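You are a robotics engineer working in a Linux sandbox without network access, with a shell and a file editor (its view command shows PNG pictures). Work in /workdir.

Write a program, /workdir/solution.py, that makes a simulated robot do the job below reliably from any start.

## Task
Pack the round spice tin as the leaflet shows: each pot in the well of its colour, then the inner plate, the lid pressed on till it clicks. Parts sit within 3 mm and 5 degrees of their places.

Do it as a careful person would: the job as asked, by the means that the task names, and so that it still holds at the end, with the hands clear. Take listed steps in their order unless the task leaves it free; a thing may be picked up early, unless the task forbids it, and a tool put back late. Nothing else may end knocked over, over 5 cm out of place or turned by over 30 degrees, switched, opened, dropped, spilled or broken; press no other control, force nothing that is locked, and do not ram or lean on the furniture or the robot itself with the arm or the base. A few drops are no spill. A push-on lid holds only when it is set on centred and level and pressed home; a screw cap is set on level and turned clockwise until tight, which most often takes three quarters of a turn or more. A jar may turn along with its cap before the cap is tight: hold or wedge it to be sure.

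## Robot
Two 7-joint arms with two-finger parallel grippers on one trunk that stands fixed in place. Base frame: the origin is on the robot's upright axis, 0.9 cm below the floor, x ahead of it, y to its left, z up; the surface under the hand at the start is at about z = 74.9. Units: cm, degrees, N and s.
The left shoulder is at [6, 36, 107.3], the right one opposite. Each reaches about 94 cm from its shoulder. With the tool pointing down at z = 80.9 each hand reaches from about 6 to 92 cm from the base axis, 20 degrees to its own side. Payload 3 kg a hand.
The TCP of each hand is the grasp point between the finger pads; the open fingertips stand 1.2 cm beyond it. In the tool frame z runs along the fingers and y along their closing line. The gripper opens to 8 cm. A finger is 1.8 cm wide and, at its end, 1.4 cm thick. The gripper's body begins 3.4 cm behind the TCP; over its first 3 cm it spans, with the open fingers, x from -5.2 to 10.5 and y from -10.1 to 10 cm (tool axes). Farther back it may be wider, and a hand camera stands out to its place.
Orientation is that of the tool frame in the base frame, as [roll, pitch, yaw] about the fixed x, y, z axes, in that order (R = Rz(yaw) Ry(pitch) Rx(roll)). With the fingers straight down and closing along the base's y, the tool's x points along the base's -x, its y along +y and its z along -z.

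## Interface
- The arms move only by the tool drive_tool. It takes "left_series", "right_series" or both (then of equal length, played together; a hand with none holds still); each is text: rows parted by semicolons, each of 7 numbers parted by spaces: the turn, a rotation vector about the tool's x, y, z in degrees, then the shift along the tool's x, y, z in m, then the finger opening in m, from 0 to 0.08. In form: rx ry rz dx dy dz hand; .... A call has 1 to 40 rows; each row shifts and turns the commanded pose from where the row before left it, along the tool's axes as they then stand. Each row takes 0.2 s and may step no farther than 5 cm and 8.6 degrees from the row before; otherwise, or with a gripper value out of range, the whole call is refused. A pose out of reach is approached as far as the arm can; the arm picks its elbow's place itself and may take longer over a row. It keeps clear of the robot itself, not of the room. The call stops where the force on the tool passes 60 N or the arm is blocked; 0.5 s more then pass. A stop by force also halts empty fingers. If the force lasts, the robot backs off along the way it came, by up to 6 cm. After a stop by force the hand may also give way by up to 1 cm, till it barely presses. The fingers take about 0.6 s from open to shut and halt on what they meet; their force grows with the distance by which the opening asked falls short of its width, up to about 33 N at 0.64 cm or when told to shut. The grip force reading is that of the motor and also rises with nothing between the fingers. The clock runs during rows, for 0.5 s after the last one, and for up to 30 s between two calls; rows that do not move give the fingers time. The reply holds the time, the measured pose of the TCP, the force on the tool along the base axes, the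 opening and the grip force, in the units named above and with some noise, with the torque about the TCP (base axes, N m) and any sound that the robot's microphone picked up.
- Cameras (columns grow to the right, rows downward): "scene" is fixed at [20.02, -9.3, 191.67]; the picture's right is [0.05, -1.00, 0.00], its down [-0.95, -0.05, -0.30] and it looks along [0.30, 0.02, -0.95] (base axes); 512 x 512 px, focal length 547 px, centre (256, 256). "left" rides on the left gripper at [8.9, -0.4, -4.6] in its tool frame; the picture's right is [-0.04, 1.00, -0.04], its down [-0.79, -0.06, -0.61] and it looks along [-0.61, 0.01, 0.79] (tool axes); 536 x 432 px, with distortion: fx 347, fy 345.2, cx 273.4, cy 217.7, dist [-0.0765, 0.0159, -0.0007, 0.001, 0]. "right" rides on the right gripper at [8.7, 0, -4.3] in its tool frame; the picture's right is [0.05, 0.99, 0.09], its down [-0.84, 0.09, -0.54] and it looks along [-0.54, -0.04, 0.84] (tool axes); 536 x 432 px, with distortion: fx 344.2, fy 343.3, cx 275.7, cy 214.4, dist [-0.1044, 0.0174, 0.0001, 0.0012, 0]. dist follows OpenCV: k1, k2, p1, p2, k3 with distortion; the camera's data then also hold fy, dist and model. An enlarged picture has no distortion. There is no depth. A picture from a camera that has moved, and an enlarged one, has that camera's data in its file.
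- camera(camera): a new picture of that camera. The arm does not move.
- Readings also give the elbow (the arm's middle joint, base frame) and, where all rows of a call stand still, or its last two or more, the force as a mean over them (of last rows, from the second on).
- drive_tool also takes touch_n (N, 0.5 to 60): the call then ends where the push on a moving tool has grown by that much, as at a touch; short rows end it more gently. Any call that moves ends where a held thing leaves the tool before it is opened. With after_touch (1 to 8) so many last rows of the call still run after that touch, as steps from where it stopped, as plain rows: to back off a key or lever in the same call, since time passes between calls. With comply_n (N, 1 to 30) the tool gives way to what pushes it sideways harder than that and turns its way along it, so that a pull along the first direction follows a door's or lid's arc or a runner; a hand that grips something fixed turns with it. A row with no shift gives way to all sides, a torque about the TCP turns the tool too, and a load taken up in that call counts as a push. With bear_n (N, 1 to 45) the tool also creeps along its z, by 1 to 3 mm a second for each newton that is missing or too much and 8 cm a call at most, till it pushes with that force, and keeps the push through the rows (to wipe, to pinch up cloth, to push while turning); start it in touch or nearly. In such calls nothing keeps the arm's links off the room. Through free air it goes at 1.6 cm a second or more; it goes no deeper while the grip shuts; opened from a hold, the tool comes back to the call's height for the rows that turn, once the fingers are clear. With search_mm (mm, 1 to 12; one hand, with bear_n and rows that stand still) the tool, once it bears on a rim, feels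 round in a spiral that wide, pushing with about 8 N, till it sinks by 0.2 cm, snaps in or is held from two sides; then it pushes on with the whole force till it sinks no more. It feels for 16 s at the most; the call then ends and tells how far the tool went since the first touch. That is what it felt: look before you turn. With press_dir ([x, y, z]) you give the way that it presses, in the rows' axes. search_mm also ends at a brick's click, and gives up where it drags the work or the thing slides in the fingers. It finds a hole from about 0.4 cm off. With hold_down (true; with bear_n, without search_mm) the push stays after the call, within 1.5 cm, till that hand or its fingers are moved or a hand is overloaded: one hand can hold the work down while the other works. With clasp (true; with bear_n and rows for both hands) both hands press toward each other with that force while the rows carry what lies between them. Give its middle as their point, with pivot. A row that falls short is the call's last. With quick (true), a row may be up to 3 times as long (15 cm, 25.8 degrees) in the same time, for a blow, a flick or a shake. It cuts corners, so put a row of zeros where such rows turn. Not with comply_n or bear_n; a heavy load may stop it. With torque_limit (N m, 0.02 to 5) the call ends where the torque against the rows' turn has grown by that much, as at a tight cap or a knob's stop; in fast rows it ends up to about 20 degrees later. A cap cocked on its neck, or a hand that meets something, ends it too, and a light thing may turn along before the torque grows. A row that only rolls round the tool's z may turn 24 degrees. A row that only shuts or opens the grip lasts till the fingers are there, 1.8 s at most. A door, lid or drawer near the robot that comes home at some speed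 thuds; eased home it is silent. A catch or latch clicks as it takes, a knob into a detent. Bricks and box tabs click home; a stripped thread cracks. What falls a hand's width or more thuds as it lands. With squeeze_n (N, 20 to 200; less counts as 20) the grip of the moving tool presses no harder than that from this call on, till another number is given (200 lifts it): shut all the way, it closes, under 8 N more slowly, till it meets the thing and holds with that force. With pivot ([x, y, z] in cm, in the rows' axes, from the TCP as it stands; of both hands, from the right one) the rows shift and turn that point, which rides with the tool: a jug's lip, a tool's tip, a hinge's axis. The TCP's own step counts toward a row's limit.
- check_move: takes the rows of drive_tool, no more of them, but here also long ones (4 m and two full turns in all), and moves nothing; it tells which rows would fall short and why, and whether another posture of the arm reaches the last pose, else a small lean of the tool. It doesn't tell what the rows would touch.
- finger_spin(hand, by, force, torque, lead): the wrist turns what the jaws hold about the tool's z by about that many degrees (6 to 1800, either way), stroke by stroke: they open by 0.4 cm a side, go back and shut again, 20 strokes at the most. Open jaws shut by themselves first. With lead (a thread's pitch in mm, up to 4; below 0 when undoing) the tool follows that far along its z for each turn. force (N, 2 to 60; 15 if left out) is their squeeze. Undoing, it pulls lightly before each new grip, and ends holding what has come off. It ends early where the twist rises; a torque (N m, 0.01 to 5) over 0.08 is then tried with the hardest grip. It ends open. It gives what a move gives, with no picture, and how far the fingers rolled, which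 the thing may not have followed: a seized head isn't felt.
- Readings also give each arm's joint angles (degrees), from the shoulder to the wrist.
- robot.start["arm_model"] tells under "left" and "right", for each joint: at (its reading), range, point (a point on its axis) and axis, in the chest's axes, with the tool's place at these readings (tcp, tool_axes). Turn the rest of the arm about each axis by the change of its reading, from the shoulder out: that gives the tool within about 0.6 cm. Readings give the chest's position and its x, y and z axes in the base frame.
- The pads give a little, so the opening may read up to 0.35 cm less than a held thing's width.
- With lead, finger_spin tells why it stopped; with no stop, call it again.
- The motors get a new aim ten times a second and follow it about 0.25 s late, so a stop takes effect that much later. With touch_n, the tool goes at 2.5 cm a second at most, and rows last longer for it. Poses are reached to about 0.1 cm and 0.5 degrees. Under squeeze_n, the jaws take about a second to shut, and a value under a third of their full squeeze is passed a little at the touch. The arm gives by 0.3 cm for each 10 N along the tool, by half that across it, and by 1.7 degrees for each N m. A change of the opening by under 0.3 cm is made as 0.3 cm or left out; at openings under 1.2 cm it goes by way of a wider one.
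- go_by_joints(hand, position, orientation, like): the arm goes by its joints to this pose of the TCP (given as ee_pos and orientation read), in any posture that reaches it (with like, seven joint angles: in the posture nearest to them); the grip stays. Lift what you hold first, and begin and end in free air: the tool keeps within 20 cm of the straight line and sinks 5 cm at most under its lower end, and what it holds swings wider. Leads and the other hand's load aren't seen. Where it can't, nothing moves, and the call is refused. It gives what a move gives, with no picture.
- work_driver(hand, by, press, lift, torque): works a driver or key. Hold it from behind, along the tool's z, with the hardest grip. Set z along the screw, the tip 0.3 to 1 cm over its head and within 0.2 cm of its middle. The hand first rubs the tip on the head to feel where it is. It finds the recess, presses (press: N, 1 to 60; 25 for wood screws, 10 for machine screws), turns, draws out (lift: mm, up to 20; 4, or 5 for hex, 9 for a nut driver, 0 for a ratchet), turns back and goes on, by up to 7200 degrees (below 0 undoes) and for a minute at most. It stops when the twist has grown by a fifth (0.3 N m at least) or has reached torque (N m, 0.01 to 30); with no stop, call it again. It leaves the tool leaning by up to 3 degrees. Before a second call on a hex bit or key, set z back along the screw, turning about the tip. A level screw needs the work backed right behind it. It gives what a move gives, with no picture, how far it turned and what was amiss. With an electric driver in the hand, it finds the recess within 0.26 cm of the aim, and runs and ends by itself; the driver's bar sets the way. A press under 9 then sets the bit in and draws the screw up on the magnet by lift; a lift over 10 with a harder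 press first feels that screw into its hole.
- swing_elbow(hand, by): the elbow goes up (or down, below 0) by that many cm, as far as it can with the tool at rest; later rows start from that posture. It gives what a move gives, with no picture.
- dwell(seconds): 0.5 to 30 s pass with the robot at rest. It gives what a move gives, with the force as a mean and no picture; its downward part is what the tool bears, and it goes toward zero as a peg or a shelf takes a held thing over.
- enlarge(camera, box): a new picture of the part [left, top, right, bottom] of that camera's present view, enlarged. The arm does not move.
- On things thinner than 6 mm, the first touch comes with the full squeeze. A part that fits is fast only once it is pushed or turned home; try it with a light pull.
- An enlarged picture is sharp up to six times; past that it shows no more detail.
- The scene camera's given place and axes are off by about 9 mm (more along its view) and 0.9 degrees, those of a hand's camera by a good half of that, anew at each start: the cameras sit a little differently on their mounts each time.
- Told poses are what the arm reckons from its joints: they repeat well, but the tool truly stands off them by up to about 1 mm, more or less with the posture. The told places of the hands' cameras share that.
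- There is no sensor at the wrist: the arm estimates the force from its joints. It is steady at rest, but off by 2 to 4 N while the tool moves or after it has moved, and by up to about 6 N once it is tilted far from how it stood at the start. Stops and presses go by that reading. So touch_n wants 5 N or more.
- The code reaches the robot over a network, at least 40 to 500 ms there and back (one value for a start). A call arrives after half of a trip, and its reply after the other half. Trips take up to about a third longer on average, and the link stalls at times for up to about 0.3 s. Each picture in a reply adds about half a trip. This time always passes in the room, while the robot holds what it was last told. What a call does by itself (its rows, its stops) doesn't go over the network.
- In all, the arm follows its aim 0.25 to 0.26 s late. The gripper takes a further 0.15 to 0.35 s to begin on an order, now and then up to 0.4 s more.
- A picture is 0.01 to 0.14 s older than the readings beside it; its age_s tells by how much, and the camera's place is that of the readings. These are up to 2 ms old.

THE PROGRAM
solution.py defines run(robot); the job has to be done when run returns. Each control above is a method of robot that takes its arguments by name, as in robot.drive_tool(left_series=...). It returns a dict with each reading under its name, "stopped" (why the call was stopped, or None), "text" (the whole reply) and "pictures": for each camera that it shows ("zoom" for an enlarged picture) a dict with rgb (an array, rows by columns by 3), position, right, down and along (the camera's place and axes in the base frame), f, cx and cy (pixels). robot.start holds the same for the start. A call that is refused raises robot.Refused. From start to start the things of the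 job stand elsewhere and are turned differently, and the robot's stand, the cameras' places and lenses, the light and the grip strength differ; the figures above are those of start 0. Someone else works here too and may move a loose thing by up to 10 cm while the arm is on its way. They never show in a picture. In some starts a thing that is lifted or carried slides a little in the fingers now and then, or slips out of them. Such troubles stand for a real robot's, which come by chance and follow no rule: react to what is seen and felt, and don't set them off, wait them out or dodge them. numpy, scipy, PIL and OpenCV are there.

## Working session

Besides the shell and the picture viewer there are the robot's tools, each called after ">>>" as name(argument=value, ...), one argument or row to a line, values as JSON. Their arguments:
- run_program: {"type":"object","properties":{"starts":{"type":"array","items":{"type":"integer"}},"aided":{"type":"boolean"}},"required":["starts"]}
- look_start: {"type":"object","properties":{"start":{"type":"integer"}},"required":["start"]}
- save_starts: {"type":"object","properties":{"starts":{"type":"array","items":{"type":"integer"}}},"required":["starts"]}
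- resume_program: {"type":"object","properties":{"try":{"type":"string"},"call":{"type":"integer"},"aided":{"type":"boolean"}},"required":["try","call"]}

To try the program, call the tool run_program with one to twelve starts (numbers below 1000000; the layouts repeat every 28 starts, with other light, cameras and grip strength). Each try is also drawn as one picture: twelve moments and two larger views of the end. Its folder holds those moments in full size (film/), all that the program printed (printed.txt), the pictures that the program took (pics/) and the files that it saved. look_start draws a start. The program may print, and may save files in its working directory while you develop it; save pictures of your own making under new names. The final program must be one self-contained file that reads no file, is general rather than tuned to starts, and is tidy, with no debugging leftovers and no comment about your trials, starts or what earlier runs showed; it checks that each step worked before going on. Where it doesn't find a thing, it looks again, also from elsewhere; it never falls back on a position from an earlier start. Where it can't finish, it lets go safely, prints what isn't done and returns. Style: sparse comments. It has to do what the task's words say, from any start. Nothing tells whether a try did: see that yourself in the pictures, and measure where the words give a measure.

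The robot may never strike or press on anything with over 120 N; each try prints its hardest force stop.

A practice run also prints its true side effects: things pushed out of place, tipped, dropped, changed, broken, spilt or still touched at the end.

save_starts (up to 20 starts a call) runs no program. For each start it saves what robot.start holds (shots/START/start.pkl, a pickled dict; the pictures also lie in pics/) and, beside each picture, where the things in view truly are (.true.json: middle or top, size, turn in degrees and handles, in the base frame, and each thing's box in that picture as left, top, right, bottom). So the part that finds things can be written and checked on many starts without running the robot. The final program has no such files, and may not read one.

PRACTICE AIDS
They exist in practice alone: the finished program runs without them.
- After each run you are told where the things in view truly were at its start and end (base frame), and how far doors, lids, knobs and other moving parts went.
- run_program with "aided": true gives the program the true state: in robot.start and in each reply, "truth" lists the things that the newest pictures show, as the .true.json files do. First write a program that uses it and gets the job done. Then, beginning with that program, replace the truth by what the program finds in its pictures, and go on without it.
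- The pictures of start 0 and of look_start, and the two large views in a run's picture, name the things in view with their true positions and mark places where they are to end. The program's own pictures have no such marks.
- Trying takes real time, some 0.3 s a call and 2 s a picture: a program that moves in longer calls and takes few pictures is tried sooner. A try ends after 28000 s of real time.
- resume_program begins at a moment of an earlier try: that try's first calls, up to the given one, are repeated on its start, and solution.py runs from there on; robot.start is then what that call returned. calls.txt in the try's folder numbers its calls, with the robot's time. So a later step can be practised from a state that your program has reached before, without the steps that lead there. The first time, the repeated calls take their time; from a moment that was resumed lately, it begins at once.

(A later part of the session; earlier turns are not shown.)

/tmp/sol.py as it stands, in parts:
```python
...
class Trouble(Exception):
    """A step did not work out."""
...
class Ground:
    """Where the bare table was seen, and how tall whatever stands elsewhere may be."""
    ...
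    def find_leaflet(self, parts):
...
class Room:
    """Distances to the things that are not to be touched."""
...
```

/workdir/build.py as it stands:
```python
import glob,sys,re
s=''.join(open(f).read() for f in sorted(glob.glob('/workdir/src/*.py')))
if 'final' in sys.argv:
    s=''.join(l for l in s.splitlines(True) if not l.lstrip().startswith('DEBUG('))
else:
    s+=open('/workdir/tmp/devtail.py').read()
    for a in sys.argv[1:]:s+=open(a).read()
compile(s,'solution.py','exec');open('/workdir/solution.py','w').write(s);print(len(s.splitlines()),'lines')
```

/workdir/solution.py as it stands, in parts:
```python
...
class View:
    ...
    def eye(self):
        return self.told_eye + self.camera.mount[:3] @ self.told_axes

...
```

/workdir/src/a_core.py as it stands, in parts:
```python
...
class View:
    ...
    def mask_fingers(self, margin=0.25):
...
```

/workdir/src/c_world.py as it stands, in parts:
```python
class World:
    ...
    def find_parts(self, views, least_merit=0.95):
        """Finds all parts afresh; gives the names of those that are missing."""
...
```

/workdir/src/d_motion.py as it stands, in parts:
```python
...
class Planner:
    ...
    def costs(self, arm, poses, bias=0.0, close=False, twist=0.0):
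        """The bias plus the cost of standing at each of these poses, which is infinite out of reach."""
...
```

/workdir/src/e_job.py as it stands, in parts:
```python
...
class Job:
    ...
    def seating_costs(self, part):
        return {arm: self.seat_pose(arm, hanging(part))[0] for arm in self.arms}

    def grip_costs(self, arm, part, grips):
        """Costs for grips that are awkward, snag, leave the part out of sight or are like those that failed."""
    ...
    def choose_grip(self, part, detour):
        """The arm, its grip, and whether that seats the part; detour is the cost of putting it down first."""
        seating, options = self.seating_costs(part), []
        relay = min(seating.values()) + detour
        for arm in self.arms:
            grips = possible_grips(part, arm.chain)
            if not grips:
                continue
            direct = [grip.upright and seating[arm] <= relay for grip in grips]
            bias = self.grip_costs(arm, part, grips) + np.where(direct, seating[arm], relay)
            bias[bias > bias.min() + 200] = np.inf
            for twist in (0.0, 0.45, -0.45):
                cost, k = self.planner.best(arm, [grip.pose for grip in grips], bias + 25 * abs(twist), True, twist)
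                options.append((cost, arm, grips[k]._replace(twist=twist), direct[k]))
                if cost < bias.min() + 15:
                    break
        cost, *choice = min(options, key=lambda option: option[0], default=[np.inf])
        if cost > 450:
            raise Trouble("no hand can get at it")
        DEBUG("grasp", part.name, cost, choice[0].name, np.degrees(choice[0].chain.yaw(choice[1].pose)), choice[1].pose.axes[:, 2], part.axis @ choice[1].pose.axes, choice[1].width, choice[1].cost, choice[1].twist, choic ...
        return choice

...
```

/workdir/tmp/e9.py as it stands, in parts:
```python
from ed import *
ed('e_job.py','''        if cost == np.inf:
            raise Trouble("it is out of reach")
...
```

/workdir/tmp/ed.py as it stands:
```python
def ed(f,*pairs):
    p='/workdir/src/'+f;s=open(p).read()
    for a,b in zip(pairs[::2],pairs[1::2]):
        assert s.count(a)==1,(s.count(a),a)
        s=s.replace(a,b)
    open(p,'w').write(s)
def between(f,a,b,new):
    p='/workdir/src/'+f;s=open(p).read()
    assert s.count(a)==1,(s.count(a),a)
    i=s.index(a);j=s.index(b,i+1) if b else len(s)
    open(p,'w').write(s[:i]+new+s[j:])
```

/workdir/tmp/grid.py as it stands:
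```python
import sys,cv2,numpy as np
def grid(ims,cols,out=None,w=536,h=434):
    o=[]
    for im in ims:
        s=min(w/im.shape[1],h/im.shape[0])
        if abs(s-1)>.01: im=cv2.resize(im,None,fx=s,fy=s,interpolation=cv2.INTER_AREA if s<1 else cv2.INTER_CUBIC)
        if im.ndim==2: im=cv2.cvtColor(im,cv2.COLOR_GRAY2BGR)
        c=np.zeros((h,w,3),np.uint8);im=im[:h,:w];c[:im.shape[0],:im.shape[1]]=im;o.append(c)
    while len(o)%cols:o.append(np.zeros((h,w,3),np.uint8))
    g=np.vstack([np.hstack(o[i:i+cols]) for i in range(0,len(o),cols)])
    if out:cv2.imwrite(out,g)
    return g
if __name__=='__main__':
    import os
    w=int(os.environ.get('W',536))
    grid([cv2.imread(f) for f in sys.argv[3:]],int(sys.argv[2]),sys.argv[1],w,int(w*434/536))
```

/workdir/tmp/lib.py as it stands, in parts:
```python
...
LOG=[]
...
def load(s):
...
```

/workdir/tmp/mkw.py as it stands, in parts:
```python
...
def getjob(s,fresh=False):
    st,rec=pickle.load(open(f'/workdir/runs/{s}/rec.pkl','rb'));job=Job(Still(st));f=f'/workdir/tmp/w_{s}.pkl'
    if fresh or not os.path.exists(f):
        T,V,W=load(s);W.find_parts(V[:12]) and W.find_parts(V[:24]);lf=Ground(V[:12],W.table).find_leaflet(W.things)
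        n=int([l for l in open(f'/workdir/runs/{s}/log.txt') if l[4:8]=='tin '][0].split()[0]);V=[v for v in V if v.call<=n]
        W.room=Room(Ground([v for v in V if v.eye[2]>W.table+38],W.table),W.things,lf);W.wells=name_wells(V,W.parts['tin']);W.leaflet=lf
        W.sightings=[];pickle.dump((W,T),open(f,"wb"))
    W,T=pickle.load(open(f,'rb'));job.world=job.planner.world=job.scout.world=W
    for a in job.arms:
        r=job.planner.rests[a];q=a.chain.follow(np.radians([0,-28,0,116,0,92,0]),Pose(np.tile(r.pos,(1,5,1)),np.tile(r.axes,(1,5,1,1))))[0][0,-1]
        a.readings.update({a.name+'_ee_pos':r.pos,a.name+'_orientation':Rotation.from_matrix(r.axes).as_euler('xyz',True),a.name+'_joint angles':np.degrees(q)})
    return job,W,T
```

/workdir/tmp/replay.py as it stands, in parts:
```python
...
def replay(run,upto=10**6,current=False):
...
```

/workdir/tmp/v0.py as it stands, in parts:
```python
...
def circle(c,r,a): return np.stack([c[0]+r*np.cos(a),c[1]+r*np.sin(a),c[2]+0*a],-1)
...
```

```bash
cd /workdir/runs; for s in 018_start56 018_start55 018_start58; do echo $s; grep -E "grasp| order" $s/log.txt | cut -c1-150; done; cat ../src/b_map.py
```

```text
018_start56
 59 order ['brown', 'yellow', 'red', 'pink', 'green', 'black', 'white'] True
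 59 grasp brown 14.04 left -6.52 [0.42 -0.05 -0.91] [-0.42 0.00 -0.91] 1.38 0.37 0.00 False
 73 grasp brown 0.15 left -100.11 [0.00 0.00 -1.00] [0.00 0.00 -1.00] 1.38 0.00 0.00 True
 92 grasp yellow 0.54 left -129.78 [0.00 0.00 -1.00] [0.00 0.00 -1.00] 1.38 0.00 0.00 True
109 grasp red 0.39 left -83.59 [0.00 0.00 -1.00] [0.00 0.00 -1.00] 1.38 0.00 0.00 True
126 grasp pink 0.40 left -138.72 [0.00 0.00 -1.00] [0.00 0.00 -1.00] 1.38 0.00 0.00 True
143 grasp green 1.63 left 44.31 [0.00 0.00 -1.00] [0.00 0.00 -1.00] 1.38 0.00 0.00 True
162 grasp black 0.63 right 21.78 [0.00 0.00 -1.00] [0.00 0.00 -1.00] 1.38 0.00 0.00 True
181 grasp white 0.67 left 3.02 [0.00 0.00 -1.00] [0.00 0.00 -1.00] 1.38 0.00 0.00 True
201 grasp white 0.39 left 44.80 [0.00 0.00 -1.00] [0.00 0.00 -1.00] 1.38 0.00 0.00 True
217 grasp plate 0.80 right 71.23 [0.00 0.00 -1.00] [0.00 0.00 -1.00] 1.66 0.00 0.00 True
239 grasp lid 0.56 right 10.16 [0.00 0.00 -1.00] [0.00 0.00 -1.00] 2.21 0.00 0.00 True
018_start55
 55 order ['black', 'pink', 'red', 'white', 'green', 'brown', 'yellow'] True
 55 grasp black 0.71 left -64.66 [0.00 0.00 -1.00] [0.00 0.00 -1.00] 1.47 0.00 0.00 True
 73 grasp pink 3.67 left -17.13 [0.00 0.00 -1.00] [0.00 0.00 -1.00] 1.47 0.00 0.00 True
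 89 grasp red 2.49 right -29.79 [0.00 0.00 -1.00] [0.00 0.00 -1.00] 1.47 0.00 0.00 True
108 grasp white 24.98 left 124.26 [0.46 -0.68 -0.57] [0.82 0.00 -0.57] 1.47 5.71 0.00 False
124 grasp white 1.05 right 8.91 [0.00 0.00 -1.00] [0.00 0.00 -1.00] 1.47 0.00 0.00 True
143 grasp green 0.66 right -88.50 [0.00 0.00 -1.00] [0.00 0.00 -1.00] 1.47 0.00 0.00 True
160 grasp brown 129.60 left 80.49 [0.11 0.63 -0.77] [-0.64 0.00 -0.77] 1.47 4.94 0.00 False
177 grasp brown 1.19 left -33.63 [0.00 0.00 -1.00] [0.00 0.00 -1.00] 1.47 0.00 0.00 True
195 grasp yellow 0.85 right 21.45 [0.00 0.00 -1.00] [0.00 0.00 -1.00] 1.47 0.00 0.00 True
213 grasp plate 3.65 right -121.77 [0.00 0.00 -1.00] [0.00 0.00 -1.00] 1.76 0.00 0.00 True
233 grasp lid 0.40 right -26.45 [0.00 0.00 -1.00] [0.00 0.00 -1.00] 2.35 0.00 0.00 True
018_start58
 77 order ['green', 'black', 'red', 'white', 'pink', 'yellow', 'brown'] True
 77 grasp green 0.87 right -118.83 [0.00 0.00 -1.00] [0.00 0.00 -1.00] 1.51 0.00 0.00 True
 94 grasp black 12.88 left -16.92 [0.00 0.00 -1.00] [0.00 0.00 -1.00] 1.51 0.00 0.00 False
108 grasp black 2.19 right -37.54 [0.00 0.00 -1.00] [0.00 0.00 -1.00] 1.51 0.00 0.00 True
127 grasp red 14.52 right 12.27 [-0.80 -0.17 -0.57] [0.82 0.00 -0.57] 1.51 1.71 0.00 False
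140 grasp red 0.74 right -115.30 [0.00 0.00 -1.00] [0.00 0.00 -1.00] 1.51 0.00 0.00 True
157 grasp white 4.55 right -47.25 [0.00 0.00 -1.00] [0.00 0.00 -1.00] 1.51 4.00 0.00 True
173 grasp pink 0.54 right 59.19 [0.00 0.00 -1.00] [0.00 0.00 -1.00] 1.51 0.00 0.00 True
192 grasp yellow 0.71 left -22.20 [0.00 0.00 -1.00] [0.00 0.00 -1.00] 1.51 0.00 0.00 True
210 grasp brown 39.35 right 12.87 [0.63 0.14 -0.77] [-0.64 0.00 -0.77] 1.51 4.94 -0.45 False
227 grasp brown 0.28 right 101.27 [0.00 0.00 -1.00] [0.00 0.00 -1.00] 1.51 0.00 0.00 True
244 grasp plate 0.28 right 103.35 [0.00 0.00 -1.00] [0.00 0.00 -1.00] 1.82 0.00 0.00 True
266 grasp lid 0.33 right 55.06 [0.00 0.00 -1.00] [0.00 0.00 -1.00] 2.42 0.00 0.00 True


class Leaflet:
    """A leaning card. pose: x, y of the middle of its foot, heading, width, slope."""

    ASPECT, DEPTH = 0.72, 0.46
    ICONS = [(x, 0.871) for x in (0.086, 0.149, 0.211, 0.324, 0.387, 0.45)]

    def __init__(self, pose, table):
        self.pose, self.table = np.array(pose, float), table
        x, y, angle, self.width, self.slope = pose
        self.foot, self.back = np.array([x, y, table]), heading(angle)
        self.across = np.cross(self.back, UP)
        self.rising = np.cos(self.slope) * self.back + np.sin(self.slope) * UP
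        self.facing = np.cross(self.across, self.rising)

    def place(self, spots):
        return self.foot + self.width * np.asarray(spots) @ [self.across, self.ASPECT * self.rising]

    def hides(self, eye, points, margin):
        ray = points - eye
        hit = eye + ray * ((self.foot - eye) @ self.facing / np.minimum(ray @ self.facing, -1e-6))[..., None]
        across, up = ((hit - self.foot) @ axis for axis in (self.across, self.rising))
        return (abs(across) < self.width / 2 + margin) & (up > -margin) & (up < self.ASPECT * self.width + margin)

    def heights(self, points):
        across, back = ((points - self.foot) @ axis for axis in (self.across, self.back))
        under = (abs(across) < self.width / 2 + 0.5) & (back < self.DEPTH * self.width)
        return under * np.clip(back * np.tan(self.slope), 0, self.ASPECT * self.width * np.sin(self.slope))

    def fitted(self, views, others, reaches):
        run = np.linspace(0.03, 0.97, 30)
        level = [(x - 0.5, y) for y in (0, 1) for x in run]
        spots = np.array(level + [(x, y) for x in (-0.5, 0.5) for y in run])
        best = self
        for reach in reaches:
            points, traces = best.place(spots), []
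            tangents = np.repeat([best.across, best.rising], len(level), axis=0)
            for view in views:
                normals = view.normals(points, tangents)
                pixels, found = view.edges(points, normals, reach)
                found &= view.shows(points, others)
                traces.append((view, spots[found], pixels[found], normals[found]))

            def misfit(pose):
                trial = Leaflet(pose, self.table)
                return np.concatenate([((view.project(trial.place(at)) - pixels) * normals).sum(1)
                                       for view, at, pixels, normals in traces]
                                      + [(pose - self.pose) * [1, 1, 20, 1, 40]])

            best = Leaflet(least_squares(misfit, best.pose, loss="cauchy", f_scale=reach / 4,
                                         x_scale="jac", max_nfev=20).x, self.table)
        return best

    def order(self, view, wells):
        """The pots' order: the middle one, then round the ring as the icons show."""
        patch = lattice(span(0.005, 0.0025), span(0.007, 0.0035)).reshape(-1, 2)
        icons = np.median(view.colours(self.place(np.array(self.ICONS)[:, None] + patch)), axis=1)
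        middle, *ring = sorted(wells, key=wells.get)
        gaps = colour_gaps(icons * np.mean([COLOURS[name] for name in ring]) / icons.mean())
        rounds = [(ring[k:] + ring[:k])[::way] for k in range(6) for way in (1, -1)]
        costs = [np.mean([gap[list(COLOURS).index(name)] for gap, name in zip(gaps, names)]) for names in rounds]
        DEBUG(np.sort(costs)[:2])
        return [middle] + rounds[int(np.argmin(costs))], min(costs) < 0.3


def surface_masks(view):
    """Pixels that look like the table's paint, and those that look like its worn patches."""
    rgb = cv2.GaussianBlur(view.rgb, (0, 0), 1.2) * view.camera.gain.astype(np.float32)
    tones = tone(rgb)
    red, blue, light = tones.transpose(2, 0, 1)
    bluish = (blue - red > 0.15) & (blue > -0.05)
    usual = np.median(tones[bluish], axis=0) if bluish.any() else np.zeros(3)
    paint = bluish & (np.hypot(red - usual[0], blue - usual[1]) < 0.22) & (abs(light - usual[2]) < 0.55)
    worn = (abs(red - 0.09) < 0.12) & (abs(blue + 0.36) < 0.2) & (light > usual[2] + 0.1)
    between = np.ones((9, 9), np.uint8)
    worn |= (cv2.dilate(paint.astype(np.uint8), between) & cv2.dilate(worn.astype(np.uint8), between)
             & ~paint & (light > usual[2] - 0.2)).astype(bool)
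    return [(mask * view.clear).astype(np.uint8) for mask in (paint, worn)]


class Ground:
    """Where the bare table was seen, and how tall whatever stands elsewhere may be."""

    TALLEST = 28

    def __init__(self, views, table):
        self.views, self.table, self.chart = views, table, Chart(0.5)
        self.masks = [surface_masks(view) for view in views]
        pixels = [view.project(self.chart.level(table)) for view in views]
        paint, worn = (sum(sample(masks[k], at) > 250 for masks, at in zip(self.masks, pixels)) for k in (0, 1))
        # Unlike a thing of the same colour, a worn patch lies in the same place in all views.
        patches, _ = ndimage.label(worn)
        disputed, compared = (np.bincount(patches.ravel(), layer.ravel()) for layer in (paint > 0, paint + worn > 1))
        flat = (disputed < 0.2 * compared)[patches]
        self.worn = ndimage.binary_dilation(flat & (worn >= 2) & (worn > 2 * paint), iterations=3)
        self.bare = (paint >= 1) | (self.worn & (worn >= 1))
        labels, _ = ndimage.label(ndimage.binary_opening(self.bare & (paint + worn >= 2), iterations=2))
        sizes = np.bincount(labels.ravel(), weights=paint.ravel() > 0)
        wide = (labels > 0) & (sizes[labels] > 800)
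        cells, painted = (np.argwhere(mask.T).astype(np.int32) for mask in (wide, wide & (paint > 0)))
        outlines = cv2.convexHull(cells), cv2.boxPoints(cv2.minAreaRect(painted)).round().astype(np.int32)
        self.top = np.all([cv2.fillConvexPoly(np.zeros(wide.shape, np.uint8), line, 1) for line in outlines], axis=0)

    def holds(self, mask, points):
        return self.chart.read(mask.astype(np.uint8), points) > 0

    def find_leaflet(self, parts):
        cells = self.chart.level(self.table)
        covered = np.where(self.bare, -1.0, 1.0)
        for part in parts:
            covered[norm((cells - part.pos)[..., :2]) < part.radius + 1] = 0
        offsets = lattice(span(30, self.chart.step), span(30, self.chart.step), [0.0])[:, :, 0]
        best = 0.0, None
        for angle, width in itertools.product(np.radians(span(30, 2)), np.arange(37, 47, 1.5)):
            back, across = offsets @ heading(angle), abs(offsets @ heading(angle + np.pi / 2)) - width / 2
            inner = (back > 0) & (back < 10) & (across < 0) & ((back < 3) | (across > -3))
            outer = (back > -3) & (back < 10) & (across < 3) & ((back < 0) | (across > 0))
            score = cv2.filter2D(covered, -1, (inner / inner.sum() - outer / outer.sum()) / 2)
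            if score.max() > best[0]:
                cell = np.unravel_index(score.argmax(), score.shape)
                best = score.max(), Leaflet([*self.chart.xy[cell], angle, width, np.radians(62)], self.table)
        DEBUG(best[0], best[1].pose)
        return best[1].fitted(self.views, parts, (10, 6, 3, 2)) if best[0] > 0.55 else None

    def votes(self, voxels, known):
        """For each voxel, how many views show it, the table through it, a foreign thing, or else a dark one."""
        seen, free, foreign, dark = np.zeros((4,) + voxels.shape[:-1], int)
        for view, (paint, worn) in zip(self.views, self.masks):
            pixels = view.project(voxels)
            shown = (sample(cv2.erode(view.clear, np.ones((3, 3))), pixels) > 250) & (voxels[..., 2] < view.eye[2] - 5)
            points, pixels = voxels[shown], pixels[shown]
            ray = unit(points - view.eye)
            behind = view.eye + ray * ((self.table - view.eye[2]) / ray[:, 2:])
            inner = sample(cv2.erode(paint | worn, np.ones((3, 3))), pixels) > 250
            table = inner & ((sample(paint, pixels) > 250) | self.holds(self.worn, behind))
            due = self.holds(self.top, behind) & ~np.any([thing.hides(view.eye, behind, 1) for thing in known], axis=0)
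            seen[shown] += 1
            free[shown] += table
            foreign[shown] += ~table & due
            dark[shown] += ~table & ~due & (view.colours(points).max(-1) < 60)
        return seen, free, foreign, dark

    def heights(self, chart, parts, leaflet):
        """The tops of all that isn't a part of the job."""
        levels, cells = np.arange(0.0, self.TALLEST + 1, 2.0), chart.level(self.table)
        seen, free, foreign, dark = self.votes(np.array([cells + z * UP for z in levels]), [*parts, leaflet])
        apart = np.min([norm((cells - part.pos)[..., :2]) - part.radius for part in parts], axis=0)
        inside = self.holds(ndimage.binary_erosion(self.top, iterations=4), cells)
        # Steel mirrors the table, so all that shows of a thing may be its top and a shadow at its foot.
        footed = ndimage.binary_dilation((foreign[0] > 0) & inside & (apart > 3), norm(lattice(*[span(9, 1)] * 2)) < 9)
        solid = footed & (foreign + dark >= np.maximum(0.75 * seen, 2))
        below = self.holds(~self.bare, cells)
        for k in range(len(levels)):
            below = solid[k] = (solid[k] | below) & (free[k] == 0)
        tops = (solid * (levels[:, None, None] + 1)).max(0) * (apart > 1.5)
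        across, back = ((cells - leaflet.foot) @ axis for axis in (leaflet.across, leaflet.back))
        tops[(abs(across) < leaflet.width / 2 + 2) & (back > -2) & (back < leaflet.DEPTH * leaflet.width)] = 0
        return ndimage.grey_opening(tops * (tops > 4), (2, 2))


class Room:
    """Distances to the things that are not to be touched."""

    def __init__(self, ground, parts, leaflet):
        self.chart, self.table = Chart(1.0), ground.table
        self.cells = self.chart.level(self.table)
        on_table = ground.holds(ground.top, self.cells)
        self.clutter = ground.heights(self.chart, parts, leaflet) * ndimage.binary_dilation(on_table, iterations=6)
        self.clutter *= ndimage.binary_dilation((self.clutter > 0) & ndimage.binary_erosion(on_table, iterations=2),
                                                iterations=8)
        tops = np.maximum(self.clutter, leaflet.heights(self.cells))
        self.space = ndimage.distance_transform_edt(on_table & (tops == 0))
        # There may be a wall anywhere beside or behind the table.
        in_front = (np.cumsum(on_table, axis=0) == 0) & (abs(self.cells[..., 1]) < 58)
        tops[(ndimage.distance_transform_edt(~on_table) > 3) & ~in_front] = 90
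        self.gaps = ndimage.distance_transform_edt(tops[..., None] <= np.arange(45))

    def gap(self, points):
        cells = points - at_height(self.chart.low, self.table)
        return ndimage.map_coordinates(self.gaps, np.moveaxis(cells, -1, 0), order=1, mode="nearest")

    def patches(self, mask, least):
        """The cells of each connected patch of the mask, largest first."""
        labels, count = ndimage.label(mask)
        patches = [self.cells[labels == k + 1] for k in range(count)]
        return sorted((patch for patch in patches if len(patch) >= least), key=len, reverse=True)
```

```bash
cd /workdir/tmp; cat > q3.py <<'E'
from mkw import *
job,W,T=getjob('018_start56')
for p in W.things:print(p.name,p.pos)
print(W.wells)
for n in ('red','pink','green'):
    print(n,{a.name:round(c,1) for a,c in job.seating_costs(W.parts[n]).items()})
    a,g,d=job.choose_grip(W.parts[n],12);print(LOG[-1][:6]);print(job.grip_costs(a,W.parts[n],[g]),job.planner.costs(a,[g.pose],0,True))
im=np.clip(W.room.clutter*9,0,255).astype(np.uint8);im=cv2.resize(im,None,fx=5,fy=5,interpolation=0);im=cv2.cvtColor(im,cv2.COLOR_GRAY2BGR)
for p in W.things:cv2.circle(im,(int((p.pos[1]+90)*5),int((p.pos[0]-15)*5)),int(p.radius*5),(0,255,0),1)
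cv2.imwrite('g.png',im[::-1,::-1])
E
python3 q3.py; grep -E "see (red|pink|green)" ../runs/018_start56/log.txt | head; sed -n '/grasp red/,+6p' ../runs/018_start56/log.txt | cut -c1-150
```

```text
plate [46.09 23.93 74.89]
lid [ 75.11 -41.85  74.89]
tin [45.24 -2.98 74.89]
white [65.47 39.14 74.89]
yellow [67.68  7.51 74.89]
red [ 51.84 -26.15  74.89]
pink [ 53.61 -18.23  74.89]
green [84.   35.05 74.89]
brown [85.89 26.87 74.89]
black [71.24 -9.96 74.89]
{'brown': 0, 'white': 1, 'black': 2, 'green': 3, 'pink': 4, 'red': 5, 'yellow': 6}
red {'left': np.float64(134.4), 'right': np.float64(84.6)}
('grasp', 'red', np.float64(87.48732071973289), 'right', np.float64(12.136436844177608), array([ 0.,  0., -1.]))
[0.49] [2.44]
pink {'left': np.float64(242.1), 'right': np.float64(218.7)}
('grasp', 'pink', np.float64(219.61638406506228), 'right', np.float64(20.481871591207604), array([ 0.,  0., -1.]))
[0.51] [0.45]
green {'left': np.float64(73.1), 'right': np.float64(62.9)}
('grasp', 'green', np.float64(75.54944769841387), 'left', np.float64(-0.6876453269395932), array([ 0.14, -0.  , -0.99]))
[0.66] [0.01]
111  see red 0.72 0.77 [-0.01 0.02 -0.00]
113  see red 0.77 0.82 [-0.01 0.02 0.00]
128  see pink 0.74 0.68 [0.00 0.04 -0.00]
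130  see pink 0.71 0.78 [-0.03 -0.02 0.00]
147  see green 0.71 0.85 [0.01 0.02 -0.00]
149  see green 0.69 0.77 [-0.00 0.01 0.00]
109 grasp red 0.39 left -83.59 [0.00 0.00 -1.00] [0.00 0.00 -1.00] 1.38 0.00 0.00 True
109  route left 0 0.68 0.00 15.59
110   drive left 9 [51.78 -26.18 87.32] [-0.06 -0.01 -0.02] [1.40 0.60 1.20] 3.22
111  see red 0.72 0.77 [-0.01 0.02 -0.00]
112   drive left 4 [51.85 -26.14 82.56] [0.01 0.01 0.02] [0.10 0.40 2.50] 3.22
113  see red 0.77 0.82 [-0.01 0.02 0.00]
114   drive left 8 [51.85 -26.11 79.75] [0.02 0.01 -0.01] [0.70 -0.20 2.30] 3.22
```

View /workdir/tmp/g.png

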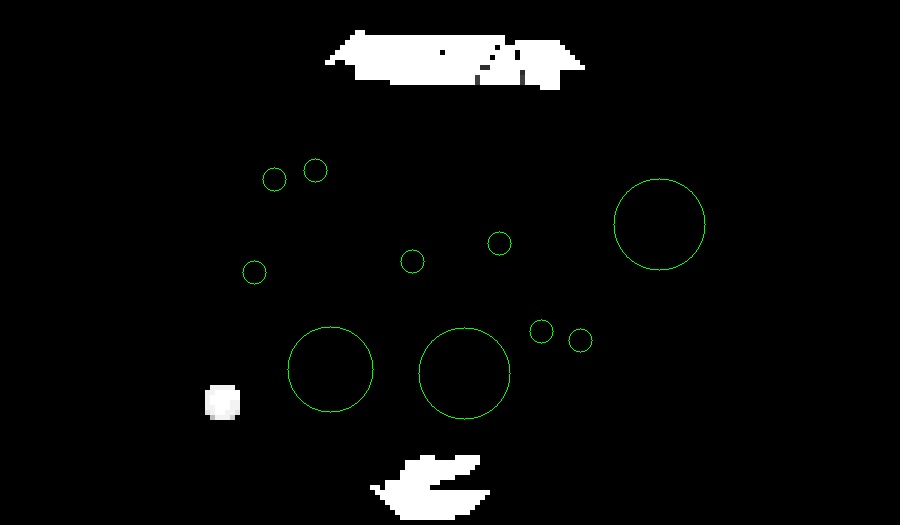

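```bash
cd /workdir/tmp; ls ../runs/018_start56; grep -E " look " ../runs/018_start56/log.txt | head -20; cat v2.py; cat replay.py
```

```text
calls.txt
film
film.png
log.txt
pics
printed.txt
rec.pkl
solution.py
 28  look [39.10 44.80 82.89] 1.43
 31  look [39.10 44.80 82.89] 1.94
 33  look [23.72 28.50 82.89] 3.25
 35  look [23.72 28.50 82.89] 2.61
 37  look [105.83 18.00 82.89] inf
 37  look [105.83 18.00 82.89] inf
 37  look [45.24 -2.98 78.58] 1.82
 39  look [45.24 -2.98 78.58] 0.69
 43  look [45.24 -2.98 78.58] 0.64
 45  look [45.24 -2.98 78.58] 1.71
 49  look [45.24 -2.98 78.58] 0.83
 53  look [45.24 -2.98 78.58] 0.79
 55  look [92.92 -10.09 93.54] 1.37
193  look [45.29 -2.94 82.91] 1.19
195  look [60.25 -0.87 78.89] 1.57
197  look [60.25 -0.87 78.89] 1.01
199  look [60.25 -0.87 78.89] 1.08
228  look [45.25 -2.94 82.91] 1.97
251  look [45.26 -2.96 82.91] 1.94
from lib import *
def show(R,T,label):
    top=(R.gaps==0).sum(-1)
    im=cv2.applyColorMap((top*7).clip(0,255).astype(np.uint8),cv2.COLORMAP_TURBO);im[top>40]=40;im[R.space>0]=150
    im=cv2.resize(im,None,fx=2,fy=2,interpolation=0)
    px=lambda p:(int((p[1]+90.5)*2),int((p[0]-14.5)*2))
    for t in T.values():
        if t['name']!='leaflet':cv2.circle(im,px(t['centre']),int(t['size'][0]),(255,255,255) if t['name'] not in NAMES.values() else (0,0,0),1)
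    im=im[::-1,::-1].copy();cv2.putText(im,label[-7:],(5,14),0,.5,(255,255,255),1)
    out=[];real=np.zeros(top.shape,bool)
    for t in T.values():
        if t['name'] not in NAMES.values() and t['name']!='leaflet':
            d=norm(R.cells[...,:2]-t['centre'][:2]);m=d<t['size'][0]/2;real|=d<t['size'][0]/2+7
            out.append('%s %.0f: %d/%d'%(t['name'][:7],t['size'][2],R.clutter[m].max(),np.median(R.clutter[m])))
    print(label,'phantom',((R.clutter>0)&~real&(R.cells[...,0]<90)).sum(),' | '.join(out),flush=True)
    return im
if __name__=='__main__':
    from multiprocessing import Pool
    def one(f):
        T,V,W,L=pickle.load(open(f,'rb'))
        if 'first' in sys.argv:V=V[:12]
        return show(Room(Ground(V,W.table),W.things,L),T,f[6:-4])
    ims=Pool(2).map(one,sorted(glob.glob('votes_*.pkl')),1)
    grid(ims,4,'g.png',360,210)
import sys,glob,pickle,os
os.environ['OMP_NUM_THREADS']='1';os.environ['OPENBLAS_NUM_THREADS']='1'
sys.path[:0]=['/workdir/tmp']
from grid import grid
class End(BaseException):pass
class Fake:
    class Refused(Exception):pass
    def __init__(s,run,upto):
        s.start,s.rec=pickle.load(open(f'/workdir/runs/{run}/rec.pkl','rb'));s.k=0;s.upto=min(upto,len(s.rec))
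    def __getattr__(s,n):
        def call(**kw):
            if s.k>=s.upto:raise End
            m,k,r=s.rec[s.k];s.k+=1
            if m!=n:print('DIVERGED at',s.k,m,n);raise End
            return r
        return call
def replay(run,upto=10**6,current=False):
    g={'__name__':'sol'}
    src=''.join(open(f).read() for f in sorted(glob.glob('/workdir/src/*.py')))+open('/workdir/tmp/devtail.py').read() if current else open(f'/workdir/runs/{run}/solution.py').read()
    open('/tmp/sol.py','w').write(src);exec(compile(src,'/tmp/sol.py','exec'),g);g['np'].set_printoptions(precision=2,suppress=True,linewidth=170)
    f=Fake(run,upto);job=g['Job'](g['_Proxy'](f))
    try:job.pack()
    except End:pass
    except g['Trouble'] as e:g['exc']=e;print('Trouble',e)
    g['job']=job;g['rec']=f.rec
    return g
def draw(view,parts,others=(),k=1,text=''):
    import cv2,numpy as np
    im=cv2.resize(view.rgb.clip(0,255).astype(np.uint8)[...,::-1],None,fx=k,fy=k,interpolation=cv2.INTER_CUBIC)
    for p,c in zip(parts,[(0,255,0),(0,0,255),(255,255,0),(255,0,255)]*5):
        l=p.outline(view,others)[0]
        if len(l):
            for u in view.project(p.place(l)):cv2.circle(im,tuple(int(v) for v in (u+.5)*k),1 if k>1.2 else 0,c,-1)
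    cv2.putText(im,text,(5,im.shape[0]-8),0,.6,(255,255,255),2);return im
```

```bash
cd /workdir/tmp; diff <(sed -n '/^class Leaflet/,/^class World/p' ../runs/018_start56/solution.py) <(sed -n '/^class Leaflet/,/^class World/p' ../solution.py); cat > q4.py <<'E'
from replay import *
import numpy as np,cv2
g=replay('018_start56',40);W=g['job'].world
def pic(W):
    top=(W.room.gaps==0).sum(-1)
    im=cv2.applyColorMap((top*7).clip(0,255).astype(np.uint8),cv2.COLORMAP_TURBO);im[top>40]=40;im[W.room.space>0]=150
    im=cv2.resize(im,None,fx=4,fy=4,interpolation=0)
    for p in W.things:cv2.circle(im,(int((p.pos[1]+90)*4),int((p.pos[0]-15)*4)),int(p.radius*4),(0,255,0),1)
    return im[::-1,::-1].copy()
a=pic(W)
from mkw import *
T,V,W=load('018_start56');print([(v.call,round(v.eye[2]-74.9)) for v in V[:26]])
b=pic(getjob('018_start56')[1])
grid([a,b]+[v.rgb.clip(0,255).astype(np.uint8)[...,::-1] for v in (V[5],V[11])],2,'g.png',720,432)
E
python3 q4.py | tail
```

```text
[(5, 58), (7, 61), (9, 56), (11, 56), (13, 54), (15, 60), (18, 57), (20, 61), (22, 56), (24, 56), (26, 54), (28, 59), (31, 50), (33, 50), (35, 50), (37, 50), (39, 28), (43, 28), (45, 28), (49, 28), (53, 28), (55, 28), (59, 47), (61, 13), (63, 8), (77, 17)]
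```

View /workdir/tmp/g.png

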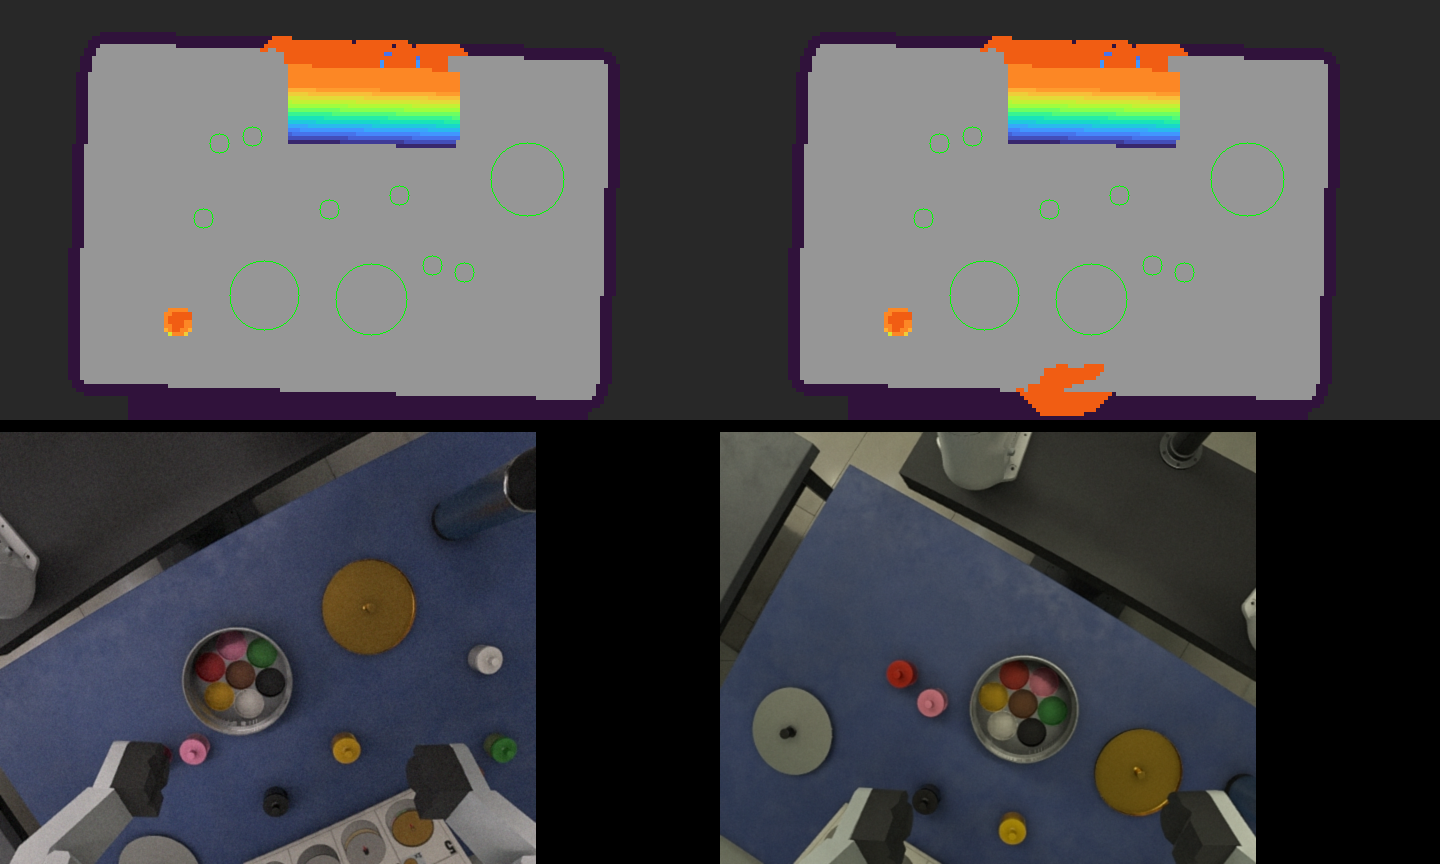

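```bash
cd /workdir/tmp; python3 - <<'E'
from ed import *
ed('e_job.py','''        relay = min(seating.values()) + detour
''','''        easiest = min(seating.values())
        if easiest == np.inf:
            raise Trouble("no hand can reach its seat")
''',
'''            direct = [grip.upright and seating[arm] <= relay for grip in grips]
            bias = self.grip_costs(arm, part, grips) + np.where(direct, seating[arm], relay)
''','''            direct = [grip.upright and seating[arm] - easiest <= detour for grip in grips]
            bias = self.grip_costs(arm, part, grips) + np.where(direct, seating[arm] - easiest, detour)
''')
E
sed -i 's/v.call<=n\]/v.call<=n]/' mkw.py; grep -n " tin [0-9] " ../runs/018_start56/log.txt | head -3
nohup python3 mc.py 4 > mc.txt 2>&1 &
sleep 570; cat mc.txt
```

```text
71: 55 tin 6 74.89 0.92
```

```bash
cd /workdir/tmp; for i in $(seq 57); do pgrep -f mc.py >/dev/null || break; sleep 10; done; cat mc.txt
```

```text
unmoved, cost>20
start58 brown 0 [ 94. -39.] far 87.8 cost 69 0 room 1.1 (0) parts 5.6 snag 2.0
start6 brown 0 [81. 33.] far 75.3 cost 177 0 room -0.2 (16) parts 5.5 snag 76.9
start12 green 0 [ 89. -63.] far 87.1 cost 78 0 room 0.5 (0) parts 5.3 snag 73.7
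start55 brown 0 [85. 44.] far 79.8 cost 122 0 room -0.1 (20) parts 6.1 snag 73.9
start55 white 0 [93. 20.] far 88.1 cost 25 0 room 2.4 (18) parts 5.4 snag 76.4
moved 1008 none 24 of which far 24
start58 brown 1 [ 98. -45.] far 92.2 cost inf 0 room 12.2 (0) parts 0.0 snag 0.0
start58 brown 4 [100. -35.] far 93.7 cost inf 0 room 4.9 (0) parts 0.0 snag 0.0
start7 green 1 [100. -24.] far 94.9 cost inf 0 room 13.8 (0) parts 0.0 snag 0.0
start7 green 4 [101. -23.] far 95.4 cost inf 0 room 13.2 (0) parts 0.0 snag 0.0
start9 brown 1 [ 99. -50.] far 93.7 cost inf 0 room 14.3 (0) parts 0.0 snag 0.0
start9 black 1 [98. 34.] far 92.4 cost inf 0 room 16.3 (0) parts 0.0 snag 0.0
start9 black 2 [98. 32.] far 91.7 cost inf 0 room 14.0 (0) parts 0.0 snag 0.0
start9 black 3 [98. 26.] far 92.3 cost inf 0 room 8.3 (0) parts 0.0 snag 0.0
start10 red 4 [92. 14.] far 89.2 cost 78 0 room 0.8 (16) parts 4.0 snag 74.7
start12 yellow 2 [ 97. -46.] far 91.2 cost inf 0 room 13.5 (0) parts 0.0 snag 0.0
start12 green 3 [ 93. -67.] far 92.2 cost inf 0 room 16.8 (0) parts 0.0 snag 0.0
start12 green 4 [ 92. -72.] far 93.5 cost inf 0 room 12.4 (0) parts 0.0 snag 0.0
start43 green 1 [ 99. -38.] far 92.5 cost inf 0 room 23.5 (0) parts 0.0 snag 0.0
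start43 green 2 [ 98. -38.] far 92.2 cost inf 0 room 23.9 (0) parts 0.0 snag 0.0
start43 green 3 [ 99. -44.] far 93.3 cost inf 0 room 17.1 (0) parts 0.0 snag 0.0
start46 red 3 [96. 44.] far 90.3 cost 67 0 room 0.5 (16) parts 5.9 snag 79.3
start48 green 2 [ 96. -58.] far 92.3 cost inf 0 room 9.7 (0) parts 0.0 snag 0.0
start49 brown 1 [99. 39.] far 92.7 cost inf 0 room 6.3 (0) parts 0.0 snag 0.0
start79 brown 3 [ 97. -19.] far 92.9 cost inf 0 room 6.7 (0) parts 0.0 snag 0.0
start79 brown 4 [ 97. -26.] far 92.0 cost inf 0 room 12.9 (0) parts 0.0 snag 0.0
start52 red 1 [99. 43.] far 93.4 cost inf 0 room 14.2 (0) parts 0.0 snag 0.0
start52 red 2 [98. 46.] far 92.9 cost inf 0 room 10.9 (0) parts 0.0 snag 0.0
start52 red 3 [98. 43.] far 92.7 cost inf 0 room 13.6 (0) parts 0.0 snag 0.0
start52 red 4 [97. 44.] far 91.8 cost inf 0 room 11.9 (0) parts 0.0 snag 0.0
start55 brown 2 [92. 50.] far 86.6 cost 318 0 room -2.1 (10) parts 6.3 snag 77.4
start55 white 2 [98. 19.] far 93.0 cost inf 0 room 5.1 (0) parts 0.0 snag 0.0
start55 white 3 [101.  21.] far 96.3 cost inf 0 room 6.5 (0) parts 0.0 snag 0.0
```

```bash
cd /workdir/tmp; grep -n "mask_fingers" -A14 ../src/a_core.py | head -60; cat > q5.py <<'E'
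from lib import *
T,V,W=load('018_start56');W.find_parts(V[:12]);lf=Ground(V[:12],W.table).find_leaflet(W.things);V=V[:16]
def front(V):
    R=Room(Ground(V,W.table),W.things,lf);return int(((R.clutter>0)&(R.cells[...,0]<32)&(abs(R.cells[...,1])<20)).sum())
print('first 12',front(V[:12]));print('16, closer looks masked before calibration',front(V))
for v in V:v.mask_fingers()
print('16, masked after calibration',front(V))
E
timeout 400 python3 q5.py; grep -n "easiest" ../src/e_job.py
```

```text
252:        self.mask_fingers()
253-
254:    def mask_fingers(self, margin=0.25):
255-        self.clear = np.zeros(self.rgb.shape[:2], np.uint8)
256-        self.clear[3:-3, 3:-3] = 255
257-        if self.tool is None:
258-            return
259-        pos, axes, opening = self.tool
260-        for side, (low, high, thick) in itertools.product((-1, 1), ((-1, FINGERTIP, 1.5), (-3.4, -1, 3.2))):
261-            box = lattice([-1 - margin, 1 + margin], side * (opening / 2 + np.array([-margin, thick + margin])),
262-                          [low, high + margin]).reshape(-1, 3)
263-            corners = np.clip(self.project(pos + box @ axes.T), -3000, 3000).astype(np.int32)
264-            cv2.fillConvexPoly(self.clear, cv2.convexHull(corners), 0)
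265-
266-    @property
267-    def eye(self):
268-        return self.told_eye + self.camera.mount[:3] @ self.told_axes
first 12 0
16, closer looks masked before calibration 190
16, masked after calibration 0
322:        easiest = min(seating.values())
323:        if easiest == np.inf:
329:            direct = [grip.upright and seating[arm] - easiest <= detour for grip in grips]
330:            bias = self.grip_costs(arm, part, grips) + np.where(direct, seating[arm] - easiest, detour)
```

```bash
cd /workdir; sed -i 's/        W.room=Room(Ground/        [v.mask_fingers() for v in V];W.room=Room(Ground/' tmp/mkw.py; python3 build.py; tail -45 solution.py | head -50; df -h /workdir | tail -1
```

```text
2020 lines
            step()
        except (Trouble, robot.Refused) as trouble:
            print(f"Stopped: {trouble}.")
    undone = [title(name) for name in (*COLOURS, "plate", "lid") if name not in job.world.packed]
    print(f"Not packed: {', '.join(undone)}." if undone else "The tin is packed and its lid has clicked.")


import pickle as _pk, time as _time, traceback as _tb
_LOG, _REC, _TRUTH = [], [], {}
_NAMES={'red':'chilli pot','pink':'rock salt pot','yellow':'turmeric pot','green':'fennel pot','brown':'ajwain pot','white':'salt pot','black':'mustard pot','tin':'round spice tin','lid':'spice tin lid','plate':'brass inner plate'}
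def _fmt(a):
    if isinstance(a,(np.ndarray,np.floating,float)):
        a=np.asarray(a,float)
        return '%.2f'%a if a.ndim==0 else '['+' '.join('%.2f'%v for v in a.ravel())+']'
    return str(a)
def DEBUG(*a):
    if isinstance(a[0],str):_LOG.append('%3d '%len(_REC)+' '.join(_fmt(v) for v in a if v is not None and not (isinstance(v,(str,list)) and not v)))
def HEARD(r):
    return [l for l in r['text'].split('\n') if l and not l.startswith(('left','right','chest','time','stopped','truth'))]
def ERR(p):
    t=_TRUTH.get(_NAMES[p.name])
    if t is None:return None
    c=p.place(p.shape.height/2*UP)
    return 'err'+_fmt(c-t['centre'])+' tilt %s'%t.get('tilt')
class _Proxy:
    def __init__(s,robot):
        s._r=robot;s.start=robot.start;s.Refused=robot.Refused
    def __getattr__(s,n):
        def call(**kw):
            r=getattr(s._r,n)(**kw);_REC.append((n,kw,r))
            if n=='camera':_TRUTH.clear()
            for t in r.get('truth') or []:_TRUTH[t['name']]=t
            return r
        return call
_run=run
def run(robot):
    t0=_time.time();c0=_time.process_time()
    try:_run(_Proxy(robot))
    except Exception:
        _LOG.append(_tb.format_exc());print(_tb.format_exc()[-600:])
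    finally:
        _LOG.append('real %.0f cpu %.0f calls %d pics %d'%(_time.time()-t0,_time.process_time()-c0,len(_REC),sum(r[0]=='camera' for r in _REC)))
        open('log.txt','w').write('\n'.join(_LOG)+'\n')
        _pk.dump((robot.start,_REC),open('rec.pkl','wb'))
def BUMP(goal,attempt):return 0
/dev/vda        252G   16G   67G  19% /
```

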